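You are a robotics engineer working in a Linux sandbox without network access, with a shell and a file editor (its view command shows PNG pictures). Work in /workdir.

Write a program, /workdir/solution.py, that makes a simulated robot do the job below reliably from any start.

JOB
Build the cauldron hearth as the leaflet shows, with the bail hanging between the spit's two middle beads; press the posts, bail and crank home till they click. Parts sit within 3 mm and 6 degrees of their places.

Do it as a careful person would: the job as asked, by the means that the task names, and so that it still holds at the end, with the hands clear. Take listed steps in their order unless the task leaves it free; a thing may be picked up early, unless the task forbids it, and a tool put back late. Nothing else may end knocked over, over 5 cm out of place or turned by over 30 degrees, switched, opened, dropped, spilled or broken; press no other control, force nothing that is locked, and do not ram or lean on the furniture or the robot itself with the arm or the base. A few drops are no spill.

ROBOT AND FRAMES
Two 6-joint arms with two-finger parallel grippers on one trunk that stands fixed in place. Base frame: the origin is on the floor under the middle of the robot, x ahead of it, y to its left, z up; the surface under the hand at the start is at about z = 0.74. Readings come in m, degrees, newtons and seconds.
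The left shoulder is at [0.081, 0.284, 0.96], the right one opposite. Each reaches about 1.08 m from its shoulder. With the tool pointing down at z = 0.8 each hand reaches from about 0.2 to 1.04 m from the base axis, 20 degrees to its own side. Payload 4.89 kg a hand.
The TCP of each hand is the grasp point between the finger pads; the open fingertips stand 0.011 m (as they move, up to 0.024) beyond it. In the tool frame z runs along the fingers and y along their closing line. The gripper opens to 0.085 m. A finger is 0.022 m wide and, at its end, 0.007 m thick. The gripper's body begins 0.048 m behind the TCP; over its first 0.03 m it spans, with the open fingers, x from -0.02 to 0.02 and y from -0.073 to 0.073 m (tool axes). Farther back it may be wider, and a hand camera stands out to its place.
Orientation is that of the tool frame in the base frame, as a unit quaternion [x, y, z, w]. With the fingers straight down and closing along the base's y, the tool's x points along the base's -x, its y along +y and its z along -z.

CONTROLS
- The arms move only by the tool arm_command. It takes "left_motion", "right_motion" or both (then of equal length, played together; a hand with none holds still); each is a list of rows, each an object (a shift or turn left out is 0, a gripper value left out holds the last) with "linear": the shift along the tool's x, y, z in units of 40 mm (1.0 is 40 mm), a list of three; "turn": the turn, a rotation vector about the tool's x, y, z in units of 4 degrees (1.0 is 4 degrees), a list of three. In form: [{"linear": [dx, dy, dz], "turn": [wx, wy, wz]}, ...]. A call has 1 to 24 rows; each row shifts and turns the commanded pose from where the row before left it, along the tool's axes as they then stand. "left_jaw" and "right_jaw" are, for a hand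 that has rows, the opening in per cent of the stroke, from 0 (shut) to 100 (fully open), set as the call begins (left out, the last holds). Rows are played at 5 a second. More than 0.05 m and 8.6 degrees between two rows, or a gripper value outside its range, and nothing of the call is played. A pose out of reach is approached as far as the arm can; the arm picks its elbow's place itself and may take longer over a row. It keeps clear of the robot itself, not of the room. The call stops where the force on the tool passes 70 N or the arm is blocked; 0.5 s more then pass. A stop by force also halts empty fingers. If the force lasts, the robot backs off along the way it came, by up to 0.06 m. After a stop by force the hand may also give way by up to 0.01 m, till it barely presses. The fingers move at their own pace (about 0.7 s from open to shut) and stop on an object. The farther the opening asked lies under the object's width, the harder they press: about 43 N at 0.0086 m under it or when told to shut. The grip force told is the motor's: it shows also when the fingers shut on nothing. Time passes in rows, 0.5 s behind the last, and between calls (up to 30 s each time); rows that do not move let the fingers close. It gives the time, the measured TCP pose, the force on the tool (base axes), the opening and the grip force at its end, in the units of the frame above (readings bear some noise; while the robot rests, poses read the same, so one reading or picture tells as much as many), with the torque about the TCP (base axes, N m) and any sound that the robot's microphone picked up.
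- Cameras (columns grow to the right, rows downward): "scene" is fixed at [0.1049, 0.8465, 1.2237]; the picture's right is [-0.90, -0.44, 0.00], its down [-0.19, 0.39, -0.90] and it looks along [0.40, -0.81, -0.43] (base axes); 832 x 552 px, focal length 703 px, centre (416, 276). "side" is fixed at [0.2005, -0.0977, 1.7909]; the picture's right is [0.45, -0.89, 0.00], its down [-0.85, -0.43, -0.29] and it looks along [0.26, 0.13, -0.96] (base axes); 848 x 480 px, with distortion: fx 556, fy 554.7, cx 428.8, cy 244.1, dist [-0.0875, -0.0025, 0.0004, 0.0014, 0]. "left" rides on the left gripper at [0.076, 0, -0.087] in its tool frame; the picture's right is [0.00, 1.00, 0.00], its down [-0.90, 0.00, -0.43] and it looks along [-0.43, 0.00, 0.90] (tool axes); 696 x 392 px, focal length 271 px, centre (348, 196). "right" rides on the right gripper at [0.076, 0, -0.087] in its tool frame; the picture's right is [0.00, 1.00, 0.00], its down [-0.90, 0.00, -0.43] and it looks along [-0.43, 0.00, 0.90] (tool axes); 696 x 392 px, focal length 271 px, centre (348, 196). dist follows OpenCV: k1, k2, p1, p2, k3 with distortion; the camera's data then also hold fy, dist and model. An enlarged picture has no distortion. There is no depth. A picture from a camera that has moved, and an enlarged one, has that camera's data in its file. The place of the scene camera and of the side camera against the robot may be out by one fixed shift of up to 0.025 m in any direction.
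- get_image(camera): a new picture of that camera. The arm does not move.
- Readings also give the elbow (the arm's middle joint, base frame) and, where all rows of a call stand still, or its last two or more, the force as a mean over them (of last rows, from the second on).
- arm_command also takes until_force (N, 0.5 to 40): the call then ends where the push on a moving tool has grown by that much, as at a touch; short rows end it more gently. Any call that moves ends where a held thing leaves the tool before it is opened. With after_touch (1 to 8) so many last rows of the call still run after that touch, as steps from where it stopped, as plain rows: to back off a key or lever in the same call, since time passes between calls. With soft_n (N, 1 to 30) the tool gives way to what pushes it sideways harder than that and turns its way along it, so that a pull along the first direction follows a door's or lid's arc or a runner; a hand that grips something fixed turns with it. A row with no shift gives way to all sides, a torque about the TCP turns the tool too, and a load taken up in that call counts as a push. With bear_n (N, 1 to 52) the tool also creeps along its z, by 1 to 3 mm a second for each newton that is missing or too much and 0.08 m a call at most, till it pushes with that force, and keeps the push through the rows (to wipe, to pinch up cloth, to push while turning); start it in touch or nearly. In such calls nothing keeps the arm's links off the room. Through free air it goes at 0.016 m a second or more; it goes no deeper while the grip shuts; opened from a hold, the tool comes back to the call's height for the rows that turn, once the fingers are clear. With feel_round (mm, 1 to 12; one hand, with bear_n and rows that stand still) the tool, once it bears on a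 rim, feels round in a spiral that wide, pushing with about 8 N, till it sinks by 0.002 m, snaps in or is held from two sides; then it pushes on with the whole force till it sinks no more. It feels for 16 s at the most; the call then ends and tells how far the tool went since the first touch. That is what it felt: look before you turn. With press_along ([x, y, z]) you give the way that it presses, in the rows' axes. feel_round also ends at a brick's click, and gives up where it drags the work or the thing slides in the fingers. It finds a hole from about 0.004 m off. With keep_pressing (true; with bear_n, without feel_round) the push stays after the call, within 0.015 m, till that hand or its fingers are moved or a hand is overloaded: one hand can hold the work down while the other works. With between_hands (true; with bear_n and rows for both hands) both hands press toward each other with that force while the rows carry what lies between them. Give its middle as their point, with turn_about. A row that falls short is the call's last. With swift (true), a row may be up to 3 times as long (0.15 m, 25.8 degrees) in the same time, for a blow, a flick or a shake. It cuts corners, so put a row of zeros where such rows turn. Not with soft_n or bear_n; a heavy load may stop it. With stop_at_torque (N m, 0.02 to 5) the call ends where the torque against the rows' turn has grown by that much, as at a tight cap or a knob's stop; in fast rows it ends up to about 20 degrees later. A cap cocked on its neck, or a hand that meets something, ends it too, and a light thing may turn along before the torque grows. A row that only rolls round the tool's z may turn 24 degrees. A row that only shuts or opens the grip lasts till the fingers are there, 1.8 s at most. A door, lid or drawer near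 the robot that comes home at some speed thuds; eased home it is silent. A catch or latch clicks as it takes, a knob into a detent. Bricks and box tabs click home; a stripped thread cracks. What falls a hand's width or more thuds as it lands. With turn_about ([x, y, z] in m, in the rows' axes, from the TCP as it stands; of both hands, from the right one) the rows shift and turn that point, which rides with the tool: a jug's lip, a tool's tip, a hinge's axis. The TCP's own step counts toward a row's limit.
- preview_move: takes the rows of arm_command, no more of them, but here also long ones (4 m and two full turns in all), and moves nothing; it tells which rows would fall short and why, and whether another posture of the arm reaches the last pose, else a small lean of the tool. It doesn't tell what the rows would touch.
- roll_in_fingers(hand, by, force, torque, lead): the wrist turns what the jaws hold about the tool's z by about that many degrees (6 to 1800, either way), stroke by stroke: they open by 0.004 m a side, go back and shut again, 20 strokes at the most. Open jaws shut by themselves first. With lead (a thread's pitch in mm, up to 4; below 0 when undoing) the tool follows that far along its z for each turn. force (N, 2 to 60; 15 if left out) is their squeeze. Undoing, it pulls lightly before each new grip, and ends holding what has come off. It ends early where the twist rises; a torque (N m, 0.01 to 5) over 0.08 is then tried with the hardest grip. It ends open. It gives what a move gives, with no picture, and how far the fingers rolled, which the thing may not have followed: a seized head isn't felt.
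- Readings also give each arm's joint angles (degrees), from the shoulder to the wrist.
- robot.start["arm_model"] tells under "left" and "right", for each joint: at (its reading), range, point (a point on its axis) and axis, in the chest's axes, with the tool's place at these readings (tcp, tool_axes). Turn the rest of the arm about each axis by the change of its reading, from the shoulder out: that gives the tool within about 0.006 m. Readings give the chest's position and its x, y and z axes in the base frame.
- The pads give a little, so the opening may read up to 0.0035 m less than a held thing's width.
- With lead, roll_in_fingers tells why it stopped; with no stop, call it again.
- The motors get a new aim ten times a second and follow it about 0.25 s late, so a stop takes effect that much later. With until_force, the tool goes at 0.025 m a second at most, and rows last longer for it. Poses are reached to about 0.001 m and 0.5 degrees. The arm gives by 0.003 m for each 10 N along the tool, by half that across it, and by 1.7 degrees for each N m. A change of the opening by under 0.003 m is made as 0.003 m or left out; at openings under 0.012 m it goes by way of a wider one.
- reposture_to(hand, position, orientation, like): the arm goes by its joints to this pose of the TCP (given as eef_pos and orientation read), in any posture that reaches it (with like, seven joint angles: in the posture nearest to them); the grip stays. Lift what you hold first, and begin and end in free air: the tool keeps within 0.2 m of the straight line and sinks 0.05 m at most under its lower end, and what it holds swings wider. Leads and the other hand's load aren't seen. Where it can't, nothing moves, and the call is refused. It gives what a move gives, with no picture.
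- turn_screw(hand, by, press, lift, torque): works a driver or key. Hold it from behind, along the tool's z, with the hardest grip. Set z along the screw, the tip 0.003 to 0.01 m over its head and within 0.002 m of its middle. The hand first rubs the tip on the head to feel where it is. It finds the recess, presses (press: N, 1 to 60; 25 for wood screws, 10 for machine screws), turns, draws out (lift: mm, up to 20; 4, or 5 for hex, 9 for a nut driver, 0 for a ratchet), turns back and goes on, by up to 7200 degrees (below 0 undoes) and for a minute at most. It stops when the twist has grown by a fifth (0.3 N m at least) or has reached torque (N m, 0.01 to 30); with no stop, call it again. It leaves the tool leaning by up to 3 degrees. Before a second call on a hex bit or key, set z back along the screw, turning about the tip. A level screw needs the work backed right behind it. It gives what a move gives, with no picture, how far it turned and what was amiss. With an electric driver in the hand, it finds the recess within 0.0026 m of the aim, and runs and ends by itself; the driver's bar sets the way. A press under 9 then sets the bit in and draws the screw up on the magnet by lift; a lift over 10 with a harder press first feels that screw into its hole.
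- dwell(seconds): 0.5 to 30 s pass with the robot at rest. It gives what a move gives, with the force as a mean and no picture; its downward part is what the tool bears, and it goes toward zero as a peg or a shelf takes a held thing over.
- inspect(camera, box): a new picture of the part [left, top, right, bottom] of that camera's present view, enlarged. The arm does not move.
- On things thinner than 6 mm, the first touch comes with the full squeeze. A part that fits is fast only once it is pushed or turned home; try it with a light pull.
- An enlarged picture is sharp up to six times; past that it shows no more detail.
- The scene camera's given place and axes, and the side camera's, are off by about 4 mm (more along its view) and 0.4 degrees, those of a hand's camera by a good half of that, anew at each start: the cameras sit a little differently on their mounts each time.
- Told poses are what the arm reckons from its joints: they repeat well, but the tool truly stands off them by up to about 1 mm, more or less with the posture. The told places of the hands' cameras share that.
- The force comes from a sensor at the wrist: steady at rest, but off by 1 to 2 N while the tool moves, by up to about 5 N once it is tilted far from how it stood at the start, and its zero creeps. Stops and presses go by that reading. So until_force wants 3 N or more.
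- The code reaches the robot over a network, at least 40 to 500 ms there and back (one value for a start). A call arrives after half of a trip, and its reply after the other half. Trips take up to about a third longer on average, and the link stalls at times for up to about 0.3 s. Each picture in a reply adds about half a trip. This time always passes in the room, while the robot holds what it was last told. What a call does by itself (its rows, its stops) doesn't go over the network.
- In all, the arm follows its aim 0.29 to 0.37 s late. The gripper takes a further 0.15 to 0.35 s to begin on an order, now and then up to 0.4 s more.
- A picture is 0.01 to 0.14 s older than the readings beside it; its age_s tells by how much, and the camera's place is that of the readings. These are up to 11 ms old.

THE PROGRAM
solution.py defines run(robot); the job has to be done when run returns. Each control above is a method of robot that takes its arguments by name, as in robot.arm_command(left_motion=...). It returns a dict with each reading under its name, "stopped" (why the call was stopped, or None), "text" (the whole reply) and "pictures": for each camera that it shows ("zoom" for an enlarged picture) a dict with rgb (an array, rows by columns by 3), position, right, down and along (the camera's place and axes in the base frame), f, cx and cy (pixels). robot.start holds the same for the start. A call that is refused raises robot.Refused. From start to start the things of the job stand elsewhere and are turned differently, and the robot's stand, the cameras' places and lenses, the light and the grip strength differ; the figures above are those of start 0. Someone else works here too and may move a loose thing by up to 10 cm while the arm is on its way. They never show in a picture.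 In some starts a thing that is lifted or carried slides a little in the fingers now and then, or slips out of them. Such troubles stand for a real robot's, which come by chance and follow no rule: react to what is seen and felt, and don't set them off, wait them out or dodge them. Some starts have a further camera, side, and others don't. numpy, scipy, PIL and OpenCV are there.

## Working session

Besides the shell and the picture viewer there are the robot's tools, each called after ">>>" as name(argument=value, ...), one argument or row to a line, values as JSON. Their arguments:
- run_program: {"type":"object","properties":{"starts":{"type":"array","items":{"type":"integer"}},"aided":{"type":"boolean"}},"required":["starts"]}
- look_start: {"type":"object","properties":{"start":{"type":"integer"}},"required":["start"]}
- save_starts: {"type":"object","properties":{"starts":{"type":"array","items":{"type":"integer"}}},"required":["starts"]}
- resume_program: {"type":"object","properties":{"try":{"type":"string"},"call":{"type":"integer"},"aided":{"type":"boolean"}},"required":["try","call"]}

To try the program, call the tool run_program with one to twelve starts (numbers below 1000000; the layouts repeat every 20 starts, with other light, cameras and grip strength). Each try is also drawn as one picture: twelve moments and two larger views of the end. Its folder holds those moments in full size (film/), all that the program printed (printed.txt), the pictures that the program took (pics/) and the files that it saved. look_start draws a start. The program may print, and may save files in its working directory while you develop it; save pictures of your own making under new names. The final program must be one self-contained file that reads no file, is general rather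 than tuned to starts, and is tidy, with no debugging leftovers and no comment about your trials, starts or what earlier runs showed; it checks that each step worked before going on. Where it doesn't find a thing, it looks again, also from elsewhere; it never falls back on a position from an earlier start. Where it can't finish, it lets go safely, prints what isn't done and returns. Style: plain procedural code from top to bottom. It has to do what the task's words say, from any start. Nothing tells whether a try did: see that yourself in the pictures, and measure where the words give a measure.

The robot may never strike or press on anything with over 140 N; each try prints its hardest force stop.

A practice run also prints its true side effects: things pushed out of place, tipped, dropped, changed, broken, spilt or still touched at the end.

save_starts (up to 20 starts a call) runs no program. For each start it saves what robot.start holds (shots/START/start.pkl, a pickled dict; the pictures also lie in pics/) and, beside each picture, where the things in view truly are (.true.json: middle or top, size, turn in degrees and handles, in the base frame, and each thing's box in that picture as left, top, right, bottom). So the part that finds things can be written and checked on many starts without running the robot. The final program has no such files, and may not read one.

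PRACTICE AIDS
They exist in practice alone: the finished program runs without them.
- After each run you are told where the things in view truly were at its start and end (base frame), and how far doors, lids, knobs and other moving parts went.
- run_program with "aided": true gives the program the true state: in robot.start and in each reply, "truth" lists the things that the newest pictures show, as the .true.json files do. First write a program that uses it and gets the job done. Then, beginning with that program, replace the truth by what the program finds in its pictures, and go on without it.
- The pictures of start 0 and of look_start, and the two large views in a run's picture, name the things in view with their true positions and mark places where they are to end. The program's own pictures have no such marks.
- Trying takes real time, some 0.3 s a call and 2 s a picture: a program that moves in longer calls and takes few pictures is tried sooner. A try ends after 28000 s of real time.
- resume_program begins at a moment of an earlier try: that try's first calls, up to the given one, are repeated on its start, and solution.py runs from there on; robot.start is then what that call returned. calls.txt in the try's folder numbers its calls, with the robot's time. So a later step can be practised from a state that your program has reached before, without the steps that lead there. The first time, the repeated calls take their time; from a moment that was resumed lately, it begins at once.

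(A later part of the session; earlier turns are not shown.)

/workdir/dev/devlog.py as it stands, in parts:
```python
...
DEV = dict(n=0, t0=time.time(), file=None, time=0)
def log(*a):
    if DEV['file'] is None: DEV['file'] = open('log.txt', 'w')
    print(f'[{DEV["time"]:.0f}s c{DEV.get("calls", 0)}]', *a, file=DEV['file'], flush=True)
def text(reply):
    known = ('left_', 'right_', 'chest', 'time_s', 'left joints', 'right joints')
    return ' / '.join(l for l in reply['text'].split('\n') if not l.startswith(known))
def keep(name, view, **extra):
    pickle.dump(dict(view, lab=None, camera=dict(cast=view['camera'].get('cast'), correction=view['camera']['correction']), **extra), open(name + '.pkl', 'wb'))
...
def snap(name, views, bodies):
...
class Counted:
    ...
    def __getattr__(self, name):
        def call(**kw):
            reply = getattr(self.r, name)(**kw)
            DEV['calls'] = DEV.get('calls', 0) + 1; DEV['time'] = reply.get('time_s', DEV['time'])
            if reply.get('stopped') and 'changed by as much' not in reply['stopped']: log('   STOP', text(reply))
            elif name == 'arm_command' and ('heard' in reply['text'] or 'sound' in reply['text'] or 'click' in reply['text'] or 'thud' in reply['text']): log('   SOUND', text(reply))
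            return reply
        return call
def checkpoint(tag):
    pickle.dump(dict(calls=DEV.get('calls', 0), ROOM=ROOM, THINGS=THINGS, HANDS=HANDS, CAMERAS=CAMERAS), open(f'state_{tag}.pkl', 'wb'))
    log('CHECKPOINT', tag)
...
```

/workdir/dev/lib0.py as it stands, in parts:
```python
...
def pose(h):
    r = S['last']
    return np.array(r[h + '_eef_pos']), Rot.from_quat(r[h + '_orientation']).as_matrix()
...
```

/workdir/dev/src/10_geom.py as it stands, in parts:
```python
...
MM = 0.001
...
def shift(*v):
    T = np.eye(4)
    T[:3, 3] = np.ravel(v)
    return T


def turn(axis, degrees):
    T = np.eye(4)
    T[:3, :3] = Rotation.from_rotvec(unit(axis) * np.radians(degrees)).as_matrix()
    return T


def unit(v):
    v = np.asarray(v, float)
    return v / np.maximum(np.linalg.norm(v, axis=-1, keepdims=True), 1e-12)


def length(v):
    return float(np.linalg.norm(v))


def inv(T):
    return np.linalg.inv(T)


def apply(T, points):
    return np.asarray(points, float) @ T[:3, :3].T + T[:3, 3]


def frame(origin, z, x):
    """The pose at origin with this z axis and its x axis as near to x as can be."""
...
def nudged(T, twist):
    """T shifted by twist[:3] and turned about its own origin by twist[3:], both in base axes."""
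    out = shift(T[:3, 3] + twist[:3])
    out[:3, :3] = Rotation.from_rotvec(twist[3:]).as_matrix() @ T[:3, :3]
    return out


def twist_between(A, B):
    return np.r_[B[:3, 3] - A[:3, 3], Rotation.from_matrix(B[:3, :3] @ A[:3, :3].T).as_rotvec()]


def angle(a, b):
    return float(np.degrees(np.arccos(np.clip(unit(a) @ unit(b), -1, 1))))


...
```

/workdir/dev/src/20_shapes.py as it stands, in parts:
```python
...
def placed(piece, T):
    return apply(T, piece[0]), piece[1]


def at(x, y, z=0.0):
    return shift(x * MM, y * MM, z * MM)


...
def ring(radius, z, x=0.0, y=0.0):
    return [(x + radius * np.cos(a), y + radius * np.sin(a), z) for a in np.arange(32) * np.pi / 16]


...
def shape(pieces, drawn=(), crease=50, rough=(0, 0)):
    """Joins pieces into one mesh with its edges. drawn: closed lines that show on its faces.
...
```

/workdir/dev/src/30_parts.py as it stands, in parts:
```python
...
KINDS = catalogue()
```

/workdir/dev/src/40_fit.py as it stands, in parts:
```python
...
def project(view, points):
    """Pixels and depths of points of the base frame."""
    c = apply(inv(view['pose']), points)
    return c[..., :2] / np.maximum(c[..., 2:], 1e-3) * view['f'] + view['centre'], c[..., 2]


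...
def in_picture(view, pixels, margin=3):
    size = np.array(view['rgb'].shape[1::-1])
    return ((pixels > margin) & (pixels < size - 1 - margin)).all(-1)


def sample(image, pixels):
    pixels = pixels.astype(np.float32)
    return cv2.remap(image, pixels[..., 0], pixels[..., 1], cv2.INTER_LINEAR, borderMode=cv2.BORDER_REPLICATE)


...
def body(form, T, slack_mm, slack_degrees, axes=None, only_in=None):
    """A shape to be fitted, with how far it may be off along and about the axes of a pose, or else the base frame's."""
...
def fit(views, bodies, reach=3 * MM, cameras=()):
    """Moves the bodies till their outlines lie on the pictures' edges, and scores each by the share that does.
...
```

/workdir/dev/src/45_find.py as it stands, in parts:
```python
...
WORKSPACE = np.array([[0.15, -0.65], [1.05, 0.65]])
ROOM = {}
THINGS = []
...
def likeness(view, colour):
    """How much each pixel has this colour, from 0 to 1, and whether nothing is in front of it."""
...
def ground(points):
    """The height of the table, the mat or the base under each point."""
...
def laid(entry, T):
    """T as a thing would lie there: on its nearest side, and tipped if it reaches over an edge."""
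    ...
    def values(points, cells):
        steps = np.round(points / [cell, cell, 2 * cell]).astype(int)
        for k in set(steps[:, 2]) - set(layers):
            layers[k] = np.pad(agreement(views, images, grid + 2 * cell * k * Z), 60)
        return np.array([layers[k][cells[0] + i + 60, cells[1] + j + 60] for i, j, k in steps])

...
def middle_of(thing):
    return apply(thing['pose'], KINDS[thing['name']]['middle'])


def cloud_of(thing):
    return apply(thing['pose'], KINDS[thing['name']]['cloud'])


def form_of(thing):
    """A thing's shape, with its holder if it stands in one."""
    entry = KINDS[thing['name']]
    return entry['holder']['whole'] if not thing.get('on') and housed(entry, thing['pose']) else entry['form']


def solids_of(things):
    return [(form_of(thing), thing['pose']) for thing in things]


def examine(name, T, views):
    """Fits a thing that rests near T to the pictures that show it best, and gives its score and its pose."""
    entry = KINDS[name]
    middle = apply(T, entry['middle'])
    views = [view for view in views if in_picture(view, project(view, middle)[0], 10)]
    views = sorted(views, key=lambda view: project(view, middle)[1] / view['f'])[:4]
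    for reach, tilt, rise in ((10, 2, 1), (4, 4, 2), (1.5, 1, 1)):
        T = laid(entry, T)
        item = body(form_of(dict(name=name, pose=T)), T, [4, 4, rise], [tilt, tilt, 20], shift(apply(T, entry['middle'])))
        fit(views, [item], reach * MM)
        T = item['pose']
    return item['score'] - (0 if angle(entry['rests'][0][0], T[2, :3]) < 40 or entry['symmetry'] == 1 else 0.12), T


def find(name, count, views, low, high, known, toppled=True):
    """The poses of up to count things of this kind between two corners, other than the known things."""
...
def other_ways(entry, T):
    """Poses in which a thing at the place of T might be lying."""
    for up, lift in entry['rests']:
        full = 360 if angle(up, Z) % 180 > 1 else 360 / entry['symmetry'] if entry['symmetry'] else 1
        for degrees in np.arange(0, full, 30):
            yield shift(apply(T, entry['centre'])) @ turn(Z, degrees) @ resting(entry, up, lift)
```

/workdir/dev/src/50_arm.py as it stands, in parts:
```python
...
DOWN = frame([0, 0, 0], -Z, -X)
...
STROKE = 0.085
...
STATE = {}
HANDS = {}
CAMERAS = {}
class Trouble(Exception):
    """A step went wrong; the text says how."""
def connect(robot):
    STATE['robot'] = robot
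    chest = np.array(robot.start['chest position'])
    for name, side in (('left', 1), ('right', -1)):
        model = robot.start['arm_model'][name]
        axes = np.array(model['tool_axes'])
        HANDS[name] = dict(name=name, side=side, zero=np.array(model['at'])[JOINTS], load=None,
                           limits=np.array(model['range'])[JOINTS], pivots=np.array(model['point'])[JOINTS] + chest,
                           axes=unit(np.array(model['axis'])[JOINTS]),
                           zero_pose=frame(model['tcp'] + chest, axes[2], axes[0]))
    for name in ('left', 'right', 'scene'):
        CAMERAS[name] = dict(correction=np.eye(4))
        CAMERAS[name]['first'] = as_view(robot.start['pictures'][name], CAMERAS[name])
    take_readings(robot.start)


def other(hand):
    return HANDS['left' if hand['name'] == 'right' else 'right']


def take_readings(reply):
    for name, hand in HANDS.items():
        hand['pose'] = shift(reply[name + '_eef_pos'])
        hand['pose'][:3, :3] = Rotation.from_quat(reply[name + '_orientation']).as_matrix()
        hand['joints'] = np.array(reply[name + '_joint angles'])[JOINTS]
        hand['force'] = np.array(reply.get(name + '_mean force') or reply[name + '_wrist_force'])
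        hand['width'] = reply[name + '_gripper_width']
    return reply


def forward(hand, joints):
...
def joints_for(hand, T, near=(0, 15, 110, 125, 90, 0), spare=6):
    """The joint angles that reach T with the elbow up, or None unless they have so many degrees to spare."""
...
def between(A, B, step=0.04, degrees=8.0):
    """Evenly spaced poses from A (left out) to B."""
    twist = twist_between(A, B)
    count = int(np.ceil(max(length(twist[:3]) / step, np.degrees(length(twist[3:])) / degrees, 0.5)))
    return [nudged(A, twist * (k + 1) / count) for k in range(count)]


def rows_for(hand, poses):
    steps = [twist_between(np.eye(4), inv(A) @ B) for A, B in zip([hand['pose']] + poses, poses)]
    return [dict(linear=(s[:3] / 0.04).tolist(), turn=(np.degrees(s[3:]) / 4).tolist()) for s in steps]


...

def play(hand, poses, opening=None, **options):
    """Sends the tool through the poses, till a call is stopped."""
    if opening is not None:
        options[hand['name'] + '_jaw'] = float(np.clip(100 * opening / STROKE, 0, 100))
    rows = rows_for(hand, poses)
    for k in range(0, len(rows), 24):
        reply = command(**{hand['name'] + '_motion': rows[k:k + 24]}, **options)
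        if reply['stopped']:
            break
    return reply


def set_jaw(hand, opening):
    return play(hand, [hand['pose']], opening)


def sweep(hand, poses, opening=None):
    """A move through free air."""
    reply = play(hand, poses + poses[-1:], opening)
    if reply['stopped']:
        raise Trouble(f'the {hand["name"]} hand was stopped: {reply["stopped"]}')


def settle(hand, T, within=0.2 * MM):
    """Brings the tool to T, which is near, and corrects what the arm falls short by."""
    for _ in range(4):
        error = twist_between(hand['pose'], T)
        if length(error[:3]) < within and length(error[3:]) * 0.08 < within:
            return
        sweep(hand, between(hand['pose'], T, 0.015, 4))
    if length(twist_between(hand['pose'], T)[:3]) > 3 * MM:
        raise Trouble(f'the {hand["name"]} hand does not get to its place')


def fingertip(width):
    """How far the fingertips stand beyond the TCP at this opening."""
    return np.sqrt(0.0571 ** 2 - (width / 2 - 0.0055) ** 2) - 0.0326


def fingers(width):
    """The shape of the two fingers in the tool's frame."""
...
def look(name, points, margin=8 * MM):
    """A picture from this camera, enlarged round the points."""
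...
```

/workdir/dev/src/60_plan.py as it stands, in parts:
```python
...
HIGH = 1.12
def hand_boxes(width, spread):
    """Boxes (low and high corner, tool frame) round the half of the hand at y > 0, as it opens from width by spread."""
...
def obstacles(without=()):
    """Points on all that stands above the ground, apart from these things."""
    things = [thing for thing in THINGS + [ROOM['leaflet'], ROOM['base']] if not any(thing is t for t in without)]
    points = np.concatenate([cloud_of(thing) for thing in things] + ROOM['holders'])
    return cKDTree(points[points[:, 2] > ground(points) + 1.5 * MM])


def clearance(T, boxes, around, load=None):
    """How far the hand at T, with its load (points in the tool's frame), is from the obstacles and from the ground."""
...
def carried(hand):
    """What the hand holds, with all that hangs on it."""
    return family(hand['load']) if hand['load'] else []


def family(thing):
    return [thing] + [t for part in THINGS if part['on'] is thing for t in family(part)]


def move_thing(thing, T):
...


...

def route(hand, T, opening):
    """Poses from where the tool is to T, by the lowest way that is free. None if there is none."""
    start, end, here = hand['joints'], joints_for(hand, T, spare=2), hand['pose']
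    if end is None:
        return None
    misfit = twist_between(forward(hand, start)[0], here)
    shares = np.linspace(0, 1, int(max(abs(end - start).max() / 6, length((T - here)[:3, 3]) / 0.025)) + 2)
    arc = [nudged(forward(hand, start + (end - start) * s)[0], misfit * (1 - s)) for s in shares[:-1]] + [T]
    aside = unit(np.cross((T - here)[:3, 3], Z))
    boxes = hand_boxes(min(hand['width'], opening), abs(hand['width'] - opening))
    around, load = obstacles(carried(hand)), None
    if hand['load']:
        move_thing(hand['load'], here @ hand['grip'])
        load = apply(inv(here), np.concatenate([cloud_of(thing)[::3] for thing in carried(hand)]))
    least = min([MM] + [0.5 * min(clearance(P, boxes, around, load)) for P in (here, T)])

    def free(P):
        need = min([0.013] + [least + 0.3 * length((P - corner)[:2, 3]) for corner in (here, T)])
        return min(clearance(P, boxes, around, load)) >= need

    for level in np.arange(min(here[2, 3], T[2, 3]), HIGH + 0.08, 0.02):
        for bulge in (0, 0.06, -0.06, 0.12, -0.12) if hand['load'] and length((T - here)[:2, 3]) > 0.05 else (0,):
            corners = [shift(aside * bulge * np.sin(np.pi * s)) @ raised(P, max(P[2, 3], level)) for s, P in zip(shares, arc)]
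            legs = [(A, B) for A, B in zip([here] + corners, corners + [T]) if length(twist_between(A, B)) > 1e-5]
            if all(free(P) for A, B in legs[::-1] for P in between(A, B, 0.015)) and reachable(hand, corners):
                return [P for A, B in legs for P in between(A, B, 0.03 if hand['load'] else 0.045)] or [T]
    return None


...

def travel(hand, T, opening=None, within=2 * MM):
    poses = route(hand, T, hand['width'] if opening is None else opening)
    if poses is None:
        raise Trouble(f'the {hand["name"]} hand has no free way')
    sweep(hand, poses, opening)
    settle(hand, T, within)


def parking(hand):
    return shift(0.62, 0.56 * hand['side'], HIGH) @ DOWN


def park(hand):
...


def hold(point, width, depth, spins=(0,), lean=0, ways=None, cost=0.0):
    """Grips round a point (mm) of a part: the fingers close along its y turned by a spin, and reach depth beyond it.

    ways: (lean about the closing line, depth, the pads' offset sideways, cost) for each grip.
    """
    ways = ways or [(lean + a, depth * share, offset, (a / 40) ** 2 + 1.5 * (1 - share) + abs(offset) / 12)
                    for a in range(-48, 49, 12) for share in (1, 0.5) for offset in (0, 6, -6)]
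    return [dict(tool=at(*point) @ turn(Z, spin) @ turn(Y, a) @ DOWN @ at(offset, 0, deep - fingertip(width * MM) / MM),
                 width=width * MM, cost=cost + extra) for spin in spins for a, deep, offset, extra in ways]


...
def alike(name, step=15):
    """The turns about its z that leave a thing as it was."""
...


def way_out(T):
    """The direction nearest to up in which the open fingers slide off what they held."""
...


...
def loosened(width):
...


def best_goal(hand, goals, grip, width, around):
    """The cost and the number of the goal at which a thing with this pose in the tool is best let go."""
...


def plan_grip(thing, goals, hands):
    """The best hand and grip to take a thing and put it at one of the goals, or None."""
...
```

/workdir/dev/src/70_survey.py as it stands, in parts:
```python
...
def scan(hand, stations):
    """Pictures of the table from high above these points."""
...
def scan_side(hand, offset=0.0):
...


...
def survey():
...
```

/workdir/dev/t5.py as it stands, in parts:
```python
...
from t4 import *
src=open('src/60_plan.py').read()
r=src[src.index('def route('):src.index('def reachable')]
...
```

```bash
cd /workdir/dev; python3 - <<'E'
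s=open('src/50_arm.py').read()
old=s[s.index("def rows_for("):s.index("def fingertip(")]
new='''def play(hand, poses, opening=None, **options):
    """Sends the tool on through the poses, till a call is stopped. Gives why it was, or None."""
    if opening is not None:
        options[hand['name'] + '_jaw'] = float(np.clip(100 * opening / STROKE, 0, 100))
    steps = [twist_between(np.eye(4), inv(A) @ B) for A, B in zip([hand['aim']] + poses, poses)]
    rows = [dict(linear=(s[:3] / 0.04).tolist(), turn=(np.degrees(s[3:]) / 4).tolist()) for s in steps]
    for k in range(0, len(rows), 24):
        reply = STATE['robot'].arm_command(**{hand['name'] + '_motion': rows[k:k + 24]}, **options)
        take_readings(reply)
        if reply['stopped'] or 'bear_n' in options:
            hand.update(aim=hand['pose'], readings=0)
            return reply['stopped']
    if length(twist_between(hand['aim'], poses[-1])) > 0.05:
        hand['readings'] = 0
    hand['aim'] = poses[-1]
    return None


def line(hand, T, step=0.015):
    return between(hand['aim'], T, step)


def set_jaw(hand, opening):
    play(hand, [hand['aim']], opening)


def sweep(hand, poses, opening=None):
    """A move through free air. The joints move in small steps, so the aim is taken as the mean of the readings."""
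    stopped = play(hand, poses + poses[-1:] * 2, opening)
    if stopped:
        raise Trouble(f'the {hand["name"]} hand was stopped: {stopped}')
    hand['readings'] += 1
    error = twist_between(hand['aim'], hand['pose'])
    hand['aim'] = nudged(hand['aim'], error / (hand['readings'] if length(error[:3]) < MM else 1))


def settle(hand, T):
    """Brings the tool to T, which is near, and corrects what the arm falls short by."""
    for _ in range(3):
        error = twist_between(hand['aim'], T)
        if length(error[:3]) < 0.15 * MM and length(error[3:]) < 0.003:
            return
        sweep(hand, line(hand, T))
    if length(twist_between(hand['pose'], T)[:3]) > 3 * MM:
        raise Trouble(f'the {hand["name"]} hand does not get to its place')


def touch(hand, T, newtons=5, step=1.5 * MM):
    """Moves straight to T, gently. True if it met something on the way."""
    return bool(play(hand, line(hand, T, step), until_force=newtons))


def bear(hand, way, newtons, **options):
    play(hand, [hand['aim']] * 6, bear_n=newtons, press_along=(way @ hand['aim'][:3, :3]).tolist(), **options)


'''
s=s.replace(old,new)
s=s.replace("""        hand['width'] = reply[name + '_gripper_width']
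    return reply
""","""        hand['width'] = reply[name + '_gripper_width']
    STATE['clicked'] = STATE.get('clicked') or any(word in reply['text'] for word in ('snap\\n', 'click')) or reply['text'].endswith('snap')
""")
s=s.replace("""    take_readings(robot.start)
""","""    take_readings(robot.start)
    for hand in HANDS.values():
        hand.update(aim=hand['pose'], readings=0)
""")
open('src/50_arm.py','w').write(s)

s=open('src/60_plan.py').read()
s=s.replace("def route(hand, T, opening):","def route(hand, T, opening, step=0.045):").replace("between(A, B, 0.03 if hand['load'] else 0.045)] or [T]","between(A, B, step, 180 * step)] or [T]")
old=s[s.index("def travel("):s.index("def parking(")]
new='''def travel(hand, T, opening=None):
    step = (0.045, 0.03, 0.012)[min(2, len(carried(hand)))]
    poses = route(hand, T, hand['width'] if opening is None else opening, step)
    if poses is None:
        raise Trouble(f'the {hand["name"]} hand has no free way')
    sweep(hand, poses, opening)
    if length(twist_between(hand['pose'], T)) > 0.005:
        settle(hand, T)


'''
s=s.replace(old,new)
s=s.replace("for share in (1, 0.5) for offset","for share in (1, 0.6, 0.25) for offset").replace("1.5 * (1 - share)","4 * (1 - share) ** 2")
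open('src/60_plan.py','w').write(s)

s=open('src/45_find.py').read()
s=s.replace("""    for reach, tilt, rise in ((10, 2, 1), (4, 4, 2), (1.5, 1, 1)):
        T = laid(entry, T)
""","""    for reach, tilt, rise in ((10, 2, 1), (4, 4, 2), (1.5, 1, 1)):
        T = laid(entry, T)
        if reach < 2 and np.ptp(ground(apply(T, entry['cloud']))) == 0:
            tilt, rise = 0.2, 0.05
""")
s=s.replace('''def solids_of(things):''','''def joined(things):
    """One shape for several things, in the frame of the first."""
    forms = [form_of(thing) for thing in things]
    pieces = [placed((form['points'], form['faces']), inv(things[0]['pose']) @ t['pose']) for form, t in zip(forms, things)]
    return dict(shape(pieces, crease=40), lines=forms[0]['lines']) if len(things) > 1 else forms[0]


def solids_of(things):''')
open('src/45_find.py','w').write(s)
E
cat > src/80_steps.py <<'E'


# ---------------------------------------------------------------- taking a thing

def beside(things, *excepted):
    return [thing for thing in things if not any(thing is t for t in excepted)]


def screen(views, *excepted):
    """Adds to each view's screens the things that show in it."""
    for view in views:
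        shown = [t for t in beside(THINGS, *excepted) if in_picture(view, project(view, cloud_of(t)[::9])[0]).any()]
        view['screens'] += solids_of(shown + [ROOM['leaflet']])
    return views


def two_views(hand, thing):
    """Close pictures of a thing from where the hand is and from a little aside."""
    boxes, around = hand_boxes(hand['width'], 0), obstacles()
    views = [look(hand['name'], cloud_of(thing), 0.012)]
    for up, aside in ((15, 45), (15, -45), (50, 45), (50, -45), (60, 0)):
        T = at(0, 0, up) @ hand['pose'] @ at(0, aside)
        if joints_for(hand, T) is not None and all(min(clearance(P, boxes, around)) > 0.01 for P in line(hand, T)):
            sweep(hand, line(hand, T, 0.03))
            return views + [look(hand['name'], cloud_of(thing), 0.012)]
    return views


def colour_share(name, T, views):
    entry = KINDS[name]
    return np.mean([sample(likeness(view, entry['colour']), project(view, apply(T, entry['core']))[0][None])[..., 0].mean()
                    for view in views])


def refit(thing, views):
    """Fits a loose thing anew to close pictures, trying the other ways that it can lie too. False if it isn't there."""
    name, entry = thing['name'], KINDS[thing['name']]
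    trials = [examine(name, thing['pose'], views)]
    if trials[0][0] < 0.7:
        trials += [examine(name, T, views) for T in other_ways(entry, trials[0][1])]
    score, T = max(trials, key=lambda trial: trial[0])
    colour = colour_share(name, T, views)
    log('refit', name, round(score, 2), round(colour, 2), 'moved', (apply(T, entry['centre']) - apply(thing['pose'], entry['centre'])) / MM, 'tilt', round(angle(T[:3, 2], Z), 1))
    snap('refit_' + name, views, [dict(form=form_of(dict(name=name, pose=T)), pose=T)])
    if score > 0.45 and colour > 0.15:
        move_thing(thing, T)
    return score > 0.45 and colour > 0.15


def search(thing, hand):
    """Looks for a thing that is not where it was: round that place first, and then all over the table."""
    known = beside(THINGS, *family(thing))
    x, y = middle_of(thing)[:2]
    travel(hand, shift(np.clip(x, 0.36, 0.8), y, HIGH) @ DOWN)
    views = scan(hand, [(np.clip(x + dx, 0.34, 0.85), y + dy) for dx, dy in ((0.06, 0.1), (-0.08, 0), (0.06, -0.1))])
    poses = find(thing['name'], 1, views, (x - 0.16, y - 0.16), (x + 0.16, y + 0.16), known)
    for offset in (0.02, 0.06):
        if not poses:
            for searcher in (hand, other(hand)):
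                views += scan_side(searcher, offset)
                park(searcher)
            poses = find(thing['name'], 1, views, *WORKSPACE, known)
    if not poses:
        raise Lost(f'the {thing["name"]} is nowhere to be seen')
    log('SEARCH', thing['name'], 'found at', poses[0][:3, 3], 'from', thing['pose'][:3, 3], 'tilt', angle(poses[0][:3, 2], Z))
    move_thing(thing, poses[0])


def over(thing, plan):
    """The pose from which the hand goes straight in to this grip."""
    T = plan['pose']
    tips = apply(T, [0, 0, fingertip(plan['width'])])
    return shift(way_out(T) * max(0.045, cloud_of(thing)[:, 2].max() - tips[2] + 0.025)) @ T


def take(thing, goals, hands):
    """Grips a thing so that it can be put at one of the goals, and lifts it. Gives the hand that holds it."""
    for _ in range(6):
        plan = plan_grip(thing, goals, hands)
        if plan is None:
            raise Trouble(f'there is no grip for the {thing["name"]}')
        hand = plan['hand']
        park(other(hand))
        travel(hand, over(thing, plan), loosened(plan['width'] + 4 * MM))
        if not refit(thing, screen(two_views(hand, thing), thing)):
            search(thing, hand)
            continue
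        plan = plan_grip(thing, goals, [hand])
        if plan is None:
            continue
        T = plan['pose']
        log('grip', thing['name'], hand['name'], 'cost', round(plan['cost'], 2), 'tilt', round(angle(T[:3, 2], -Z)), T[:3, 3])
        travel(hand, over(thing, plan), loosened(plan['width'] + 4 * MM))
        near = shift(8 * MM * way_out(T)) @ T
        if not touch(hand, near, 8, 5 * MM):
            sweep(hand, [near])
            if not touch(hand, T, 8, 3 * MM):
                set_jaw(hand, 0)
                log('closed', hand['width'], hand['force'], twist_between(T, hand['pose'])[:3] / MM)
                if abs(hand['width'] - plan['width']) < min(2 * MM, 0.4 * plan['width']):
                    hand.update(load=thing, grip=inv(T) @ thing['pose'], gripping=hand['width'])
                    thing['on'] = None
                    carry(hand, line(hand, shift(0.035 * Z) @ hand['aim'], 0.008))
                    return hand
                set_jaw(hand, loosened(plan['width'] + 4 * MM))
        log('MISSED', thing['name'])
        sweep(hand, line(hand, over(thing, plan)))
    raise Trouble(f'the {thing["name"]} cannot be gripped')


def carry(hand, poses):
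    sweep(hand, poses)
    check_load(hand)


def check_load(hand):
    thing = hand['load']
    move_thing(thing, hand['pose'] @ hand['grip'])
    if hand['width'] < 0.5 * hand['gripping']:
        raise Trouble(f'the {thing["name"]} has slipped out')


# ---------------------------------------------------------------- putting a thing in its place

def compare(hand, thing, part, hosts, points, tag):
    """Fits a thing (as the body part) and its hosts to pictures of the points from the hand and from the scene camera."""
    views = screen([look(hand['name'], points), look('scene', points)], thing, *hosts)
    seat = body(joined(hosts), hosts[0]['pose'], 1, 0.3)
    fit(views, [part, seat], 4 * MM, [(views[1:], 1.5, 0.02)])
    snap(tag + thing['name'], views, [part, seat])
    return seat


def measure(hand, hosts, points):
    """Finds how the load sits in the fingers and where its hosts are, as this hand reckons. Gives the first one's pose."""
    check_load(hand)
    thing = hand['load']
    pads = hand['pose'] @ shift(0, 0, fingertip(hand['width']) - 6 * MM)
    part = body(KINDS[thing['name']]['form'], thing['pose'], [2, 0.4, 2], [2, 6, 3], pads)
    seat = compare(hand, thing, part, hosts, np.r_[cloud_of(thing), points], 'measure_')
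    log('measure', thing['name'], np.round(part['scores'], 2), np.round(seat['scores'], 2), 'in hand', tw(hand['grip'], inv(hand['pose']) @ part['pose']), 'host', tw(hosts[0]['pose'], seat['pose']))
    hand['grip'] = inv(hand['pose']) @ part['pose']
    return seat['pose']


def round_about(T):
    return apply(T, MM * np.array(ring(30, 0)))


def line_up(hand, hosts, goal, lead):
    """Brings the load to its goal (a pose in the first host's frame) shifted by lead. Gives the tool's pose for the goal."""
    travel(hand, shift(lead + 0.012 * unit(lead)) @ hosts[0]['pose'] @ goal @ inv(hand['grip']))
    for _ in range(2):
        T = measure(hand, hosts, round_about(hosts[0]['pose'] @ goal)) @ goal @ inv(hand['grip'])
        settle(hand, shift(lead) @ T)
    return T


def choose(hand, host, goals):
    """The one of these goals in the host's frame at which the load is best let go."""
    poses = [host['pose'] @ goal for goal in goals]
    k = best_goal(hand, poses, hand['grip'], hand['width'], obstacles(carried(hand)))[1]
    return goals[k]


def let_go(hand, host, goal, away):
    move_thing(hand['load'], host['pose'] @ goal)
    hand['load']['on'], hand['load'] = host, None
    set_jaw(hand, loosened(hand['gripping']))
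    sweep(hand, line(hand, shift(away) @ hand['aim']))


def sits(hand, thing, hosts):
    part = body(KINDS[thing['name']]['form'], thing['pose'], 3, 5)
    seat = compare(hand, thing, part, hosts, np.r_[cloud_of(thing), round_about(thing['pose'])], 'sits_')
    log('SITS', thing['name'], np.round(part['scores'], 2), np.round(seat['scores'], 2), tw(inv(hosts[0]['pose']) @ thing['pose'], inv(seat['pose']) @ part['pose']))


def short_of(hand, T, out):
    return (hand['pose'] - T)[:3, 3] @ out


def fit_in(thing, host, goal, lead, click=False):
    goals = [goal @ spin for spin in alike(thing['name'])]
    hand = take(thing, [host['pose'] @ goal for goal in goals], list(HANDS.values()))
    goal = choose(hand, host, goals)
    T = line_up(hand, [host], goal, lead * MM * Z)
    left = lambda: np.round(np.r_[(hand['pose'][:3, 3] - T[:3, 3]) / MM], 2)
    STATE['clicked'] = False
    touch(hand, at(0, 0, -3) @ T)
    log('in', left())
    if short_of(hand, T, Z) > 2 * MM:
        bear(hand, -Z, 9, feel_round=3)
        log('feel', left(), hand['force'], DEV['text'])
    for newtons in (10, 15, 20) if click else ():
        if not STATE['clicked']:
            bear(hand, -Z, newtons)
            log('bear', newtons, left(), hand['force'], DEV['text'])
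    let_go(hand, host, goal, 0.045 * Z)
    sits(hand, thing, [host])


def hang(spit, bail, cauldron, frame_parts):
    base = frame_parts[0]
    hand = take(spit, [base['pose'] @ AXLE @ spin for spin in alike('spit')], [HANDS['right']])
    level = inv(frame([0, 0, 0], Z, -hand['grip'][2, :3]))
    level = inv(level)
    boxes, around = hand_boxes(hand['width'], 0), obstacles([spit] + family(cauldron))
    load = apply(hand['grip'], KINDS['spit']['cloud'])
    ways = []
    for side in (1, -1):
        goal = inv(cauldron['pose']) @ bail['pose'] @ frame([0, 0, 0.043], side * Y, Z) @ inv(level)
        tools = [cauldron['pose'] @ goal @ at(0, 0, z) @ inv(hand['grip']) for z in range(0, 106, 15)]
        joints = [joints_for(hand, T) for T in tools]
        gap = min(min(clearance(T, boxes, around, load)) for T in tools)
        log('way', side, gap, joints[0], joints[-1])
        if gap > 5 * MM and all(j is not None for j in joints):
            ways.append((abs(joints[0][5] - hand['joints'][5]), side, goal))
    goal = min(ways)[2]
    hosts = [cauldron, bail]
    travel(hand, at(0, 0, 35) @ cauldron['pose'] @ goal @ inv(hand['grip']))
    T = measure(hand, hosts, cloud_of(cauldron)) @ goal
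    travel(hand, T @ at(0, 0, 100) @ inv(hand['grip']))
    carry(hand, line(hand, T @ inv(hand['grip']), 0.008))
    T = measure(hand, hosts, cloud_of(cauldron)) @ goal @ inv(hand['grip'])
    settle(hand, T)
    log('force', hand['force'])
    carry(hand, line(hand, at(0, 0, 14.6) @ T, 0.002))
    cauldron['on'] = spit
    carry(hand, line(hand, at(0, 0, 40) @ T, 0.003))
    log('force', hand['force'])
    measure(hand, hosts, cloud_of(cauldron))
    goal = AXLE @ inv(level)
    T = line_up(hand, frame_parts, goal, 0.016 * Z)
    touch(hand, at(0, 0, 0.5) @ T, 3, MM)
    log('down', tw(T, hand['pose']), DEV['text'])
    move_thing(cauldron, frame([0, 0, 0], Z, X) @ cauldron['pose'])
    let_go(hand, base, goal, 0.045 * Z)
    sits(hand, spit, frame_parts)
    sits(hand, cauldron, [spit])
    sits(hand, bail, [spit])


def slide_on(thing, spit, seat):
    goals = [at(0, 0, seat) @ spin for spin in alike('spit')]
    hand = take(thing, [spit['pose'] @ goal for goal in goals], [HANDS['right']])
    goal, out = choose(hand, spit, goals), spit['pose'][:3, 2]
    mouth = (108 - seat) * MM
    T = line_up(hand, [spit], goal, (mouth + 2 * MM) * out)
    sweep(hand, [hand['aim']])
    rest = hand['force']
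    for deep in (2, 4, 7):
        sweep(hand, line(hand, shift((mouth - deep * MM) * out) @ T, MM))
        log('slide', deep, tw(T, hand['pose']), hand['force'] - rest)
        if deep == 4:
            grip = hand['grip']
            measure(hand, [spit], round_about(spit['pose'] @ goal))
            hand['grip'] = grip
    STATE['clicked'] = False
    touch(hand, shift((1.5 if thing['name'] == 'crank' else 0.3) * MM * out) @ T, 3, MM)
    log('slid', tw(T, hand['pose']), DEV['text'])
    let_go(hand, spit, goal, 0.04 * (Z if thing['name'] == 'crank' else out))
    sits(hand, thing, [spit])


AXLE = frame([0, 0, 0.13165], -Y, Z)


class Lost(Exception):
    pass
E
python3 - <<'E'
s=open('/workdir/dev/devlog.py').read()
s=s.replace("""            DEV['calls'] = DEV.get""","""            DEV['text'] = text(reply) if name == 'arm_command' else ''
            DEV['calls'] = DEV.get""")
s=s.replace("'time_s', 'left joints', 'right joints')\n    return ' / '.join(l for l in reply['text'].split('\\n') if not l.startswith(known))","'time_s', 'left joints', 'right joints')\n    return ' / '.join(l for l in reply['text'].split('\\n') if not l.startswith(known)).replace(\"the force on the tool changed by as much as was asked; the commanded pose now lies on the row's line, as far along as the tool got\", 'touch')")
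s=s.replace("log('   SOUND', text(reply))","log('   SOUND', text(reply), [k for k in reply if not k.startswith(('left', 'right', 'chest'))])")
old=s[s.index("def checkpoint"):]
new='''def tw(A, B): return np.round(twist_between(A, B) * np.array([1e3] * 3 + [57.3] * 3), 1)
def checkpoint(tag):
    cams = {n: dict(c, first=dict(c['first'], camera=None, lab=None, rgb=c['first']['rgb'].shape)) for n, c in CAMERAS.items()}
    room = dict(ROOM, holders=[np.float32(h) for h in ROOM['holders']])
    pickle.dump(dict(calls=DEV.get('calls', 0), ROOM=room, THINGS=THINGS, HANDS=HANDS, CAMERAS=cams), open(f'state_{tag}.pkl', 'wb'))
    log('CHECKPOINT', tag)
def restore(blob, robot):
    import base64, zlib
    s = pickle.loads(zlib.decompress(base64.b64decode(blob)))
    STATE['robot'] = robot
    ROOM.update(s['ROOM']); THINGS.extend(s['THINGS']); HANDS.update(s['HANDS']); CAMERAS.update(s['CAMERAS'])
    for c in CAMERAS.values(): c['first'].update(rgb=np.zeros(c['first']['rgb'], np.uint8), camera=c)
    DEV['calls'] = s['calls']
'''
s=s.replace(old,new)
open('/workdir/dev/devlog.py','w').write(s)
E
cat > e6.py <<'E'
def run(robot):
    DEV['raw'] = True
    connect(Counted(robot))
    try:
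        log('scene score', survey())
        B = ROOM['base']
        checkpoint('survey')
        def loose(name):
            return min((t for t in THINGS if t['name'] == name and not t['on']), key=lambda t: length(middle_of(t) - middle_of(B)))
        fit_in(loose('headstone'), B, at(48, -72) @ turn(Z, 90), 12)
        posts = []
        for y in (72, -72):
            posts.append(max((t for t in THINGS if t['name'] == 'post' and not t['on']), key=lambda t: y * t['pose'][1, 3]))
            fit_in(posts[-1], B, at(0, y), 12, True)
        checkpoint('posts')
        C, bail, spit = loose('cauldron'), loose('bail'), loose('spit')
        fit_in(loose('plug'), C, at(0, 0, 10), 40)
        fit_in(bail, C, at(0, 0, 29), 12, True)
        checkpoint('bail')
        hang(spit, bail, C, [B] + posts)
        checkpoint('spit')
        slide_on(loose('big gear'), spit, 76)
        slide_on(loose('little gear'), spit, 87)
        checkpoint('gears')
        slide_on(loose('crank'), spit, 98)
        checkpoint('crank')
    except Exception:
        log(traceback.format_exc()); print(traceback.format_exc()[-200:])
E
grep -n "between(hand\['pose'\]" src/*.py; ./mk e6.py
```

```text
src/50_arm.py:137:    if length(twist_between(hand['pose'], T)[:3]) > 3 * MM:
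src/60_plan.py:106:    if length(twist_between(hand['pose'], T)) > 0.005:
src/60_plan.py:115:    if length(twist_between(hand['pose'], parking(hand))) > 0.02:
src/70_survey.py:12:    sweep(hand, between(hand['pose'], raised(hand['pose'], HIGH)))
src/70_survey.py:14:        sweep(hand, between(hand['pose'], shift(x, y, HIGH) @ DOWN))
src/70_survey.py:103:        sweep(hand, between(hand['pose'], raised(hand['pose'], HIGH)) + between(raised(hand['pose'], HIGH), parking(hand)))
src/70_survey.py:108:            sweep(hand, between(hand['pose'], parking(hand)))
1572 ../solution.py
```

>>> run_program(
  starts=[2,5,6],
)

```text
start 2: the program ran to its end; ended at 665 s after 362 calls; force stops 0; side effects: none; picture: runs/013_start2/film.png
truly, at the start (base frame, m): hearth base middle [0.608, 0.068, 0.757], turned -93.0 degrees; fire light middle [0.552, 0.231, 0.762], turned -93.0 degrees; hearth stone middle [0.616, 0.218, 0.753], turned 76.0 degrees; hearth stone middle [0.443, 0.463, 0.747], turned 88.0 degrees; hearth stone middle [0.426, 0.314, 0.751], turned -66.0 degrees; hearth stone middle [0.749, 0.357, 0.753], turned 160.0 degrees; hearth stone middle [0.796, 0.334, 0.753], turned -116.0 degrees; small pumpkin middle [0.571, 0.338, 0.758], turned 23.0 degrees; small pumpkin middle [0.382, 0.266, 0.752], turned 125.0 degrees; toy broom middle [0.695, 0.288, 0.792], turned -93.0 degrees; headstone middle [0.698, 0.353, 0.771], turned -93.0 degrees; lugged cauldron middle [0.569, -0.106, 0.769], turned -3.0 degrees; potion plug middle [0.706, -0.26, 0.77], turned 132.0 degrees; beaded spit middle [0.473, 0.063, 0.762], turned 177.0 degrees; big spit gear middle [0.402, -0.034, 0.749], turned 66.0 degrees; little spit gear middle [0.509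, 0.072, 0.751], turned 47.0 degrees
truly, at the end (base frame, m): hearth base middle [0.608, 0.068, 0.757], turned -93.0 degrees; fire light middle [0.552, 0.231, 0.762], turned -93.0 degrees; hearth stone middle [0.616, 0.218, 0.753], turned 76.0 degrees; hearth stone middle [0.443, 0.463, 0.747], turned 88.0 degrees; hearth stone middle [0.426, 0.314, 0.751], turned -66.0 degrees; hearth stone middle [0.805, 0.375, 0.753], turned 165.0 degrees; hearth stone middle [0.796, 0.334, 0.753], turned -116.0 degrees; small pumpkin middle [0.571, 0.338, 0.758], turned 23.0 degrees; small pumpkin middle [0.382, 0.266, 0.752], turned 125.0 degrees; toy broom middle [0.695, 0.288, 0.792], turned -93.0 degrees; headstone middle [0.652, -0.007, 0.777], turned -93.0 degrees; lugged cauldron middle [0.57, -0.106, 0.769], turned 5.0 degrees; potion plug middle [0.571, -0.107, 0.806], turned 150.0 degrees; beaded spit middle [0.609, 0.081, 0.894], turned -3.0 degrees; big spit gear middle [0.633, 0.021, 0.771], turned 30.0 degrees; little spit gear middle [0.634, -0.059, 0.753], turned -156.0 degrees

start 5: the program ran to its end; ended at 617 s after 362 calls; force stops 0; side effects: none; picture: runs/013_start5/film.png
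truly, at the start (base frame, m): hearth base middle [0.533, -0.092, 0.757], turned -91.0 degrees; fire light middle [0.364, 0.143, 0.762], turned -66.0 degrees; hearth stone middle [0.365, 0.237, 0.753], turned 146.0 degrees; hearth stone middle [0.359, 0.062, 0.753], turned 43.0 degrees; hearth stone middle [0.435, 0.264, 0.753], turned 147.0 degrees; hearth stone middle [0.556, 0.079, 0.753], turned -67.0 degrees; hearth stone middle [0.46, 0.312, 0.747], turned -55.0 degrees; small pumpkin middle [0.697, 0.172, 0.758], turned 119.0 degrees; small pumpkin middle [0.498, 0.057, 0.758], turned 97.0 degrees; toy broom middle [0.613, 0.131, 0.792], turned -91.0 degrees; headstone middle [0.615, 0.196, 0.771], turned -91.0 degrees; lugged cauldron middle [0.499, -0.267, 0.769], turned -1.0 degrees; potion plug middle [0.557, -0.393, 0.77], turned 27.0 degrees; beaded spit middle [0.397, -0.101, 0.762], turned 179.0 degrees; big spit gear middle [0.477, -0.41, 0.751], turned -124.0 degrees; little spit gear middle [0.343, -0.163, 0.751], turned -134.0 degrees
truly, at the end (base frame, m): hearth base middle [0.533, -0.091, 0.757], turned -91.0 degrees; fire light middle [0.364, 0.143, 0.762], turned -66.0 degrees; hearth stone middle [0.366, 0.237, 0.753], turned 146.0 degrees; hearth stone middle [0.359, 0.062, 0.753], turned 43.0 degrees; hearth stone middle [0.435, 0.264, 0.753], turned 147.0 degrees; hearth stone middle [0.556, 0.079, 0.753], turned -67.0 degrees; hearth stone middle [0.46, 0.312, 0.747], turned -55.0 degrees; small pumpkin middle [0.697, 0.172, 0.758], turned 119.0 degrees; small pumpkin middle [0.498, 0.057, 0.758], turned 97.0 degrees; toy broom middle [0.613, 0.131, 0.792], turned -91.0 degrees; headstone middle [0.579, -0.164, 0.777], turned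 -91.0 degrees; lugged cauldron middle [0.494, -0.238, 0.771], turned -7.0 degrees; potion plug middle [0.494, -0.208, 0.789], turned 12.0 degrees; beaded spit middle [0.513, -0.061, 0.768], turned -2.0 degrees; big spit gear middle [0.549, -0.2, 0.753], turned -70.0 degrees; little spit gear middle [0.563, -0.215, 0.757], turned 173.0 degrees

start 6: the program ran to its end; ended at 611 s after 366 calls; force stops 0; side effects: none; picture: runs/013_start6/film.png
truly, at the start (base frame, m): hearth base middle [0.58, 0.093, 0.757], turned -90.0 degrees; fire light middle [0.531, 0.299, 0.762], turned -14.0 degrees; hearth stone middle [0.565, 0.416, 0.753], turned -117.0 degrees; hearth stone middle [0.404, 0.29, 0.753], turned -167.0 degrees; hearth stone middle [0.423, 0.34, 0.753], turned -141.0 degrees; hearth stone middle [0.477, 0.242, 0.753], turned -164.0 degrees; hearth stone middle [0.755, 0.384, 0.753], turned -162.0 degrees; small pumpkin middle [0.704, 0.336, 0.758], turned 29.0 degrees; small pumpkin middle [0.457, 0.458, 0.757], turned 8.0 degrees; toy broom middle [0.655, 0.318, 0.792], turned -90.0 degrees; headstone middle [0.655, 0.383, 0.771], turned -90.0 degrees; lugged cauldron middle [0.524, -0.075, 0.769], turned 73.0 degrees; potion plug middle [0.432, -0.235, 0.77], turned -41.0 degrees; beaded spit middle [0.445, 0.081, 0.762], turned 180.0 degrees; big spit gear middle [0.383, 0.083, 0.749], turned 78.0 degrees; little spit gear middle [0.699, -0.237, 0.751], turned -127.0 degrees
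truly, at the end (base frame, m): hearth base middle [0.58, 0.093, 0.757], turned -90.0 degrees; fire light middle [0.531, 0.299, 0.762], turned -14.0 degrees; hearth stone middle [0.565, 0.416, 0.753], turned -117.0 degrees; hearth stone middle [0.404, 0.29, 0.753], turned -167.0 degrees; hearth stone middle [0.423, 0.34, 0.753], turned -141.0 degrees; hearth stone middle [0.477, 0.242, 0.753], turned -164.0 degrees; hearth stone middle [0.755, 0.384, 0.753], turned -162.0 degrees; small pumpkin middle [0.704, 0.336, 0.758], turned 29.0 degrees; small pumpkin middle [0.457, 0.458, 0.757], turned 9.0 degrees; toy broom middle [0.655, 0.318, 0.792], turned -90.0 degrees; headstone middle [0.628, 0.021, 0.777], turned -90.0 degrees; lugged cauldron middle [0.467, -0.083, 0.775], turned 94.0 degrees; potion plug middle [0.434, -0.084, 0.767], turned -95.0 degrees; beaded spit middle [0.58, 0.106, 0.894], turned -179.0 degrees; big spit gear middle [0.581, 0.012, 0.894], turned -179.0 degrees; little spit gear middle [0.561, -0.022, 0.751], turned 145.0 degrees
```

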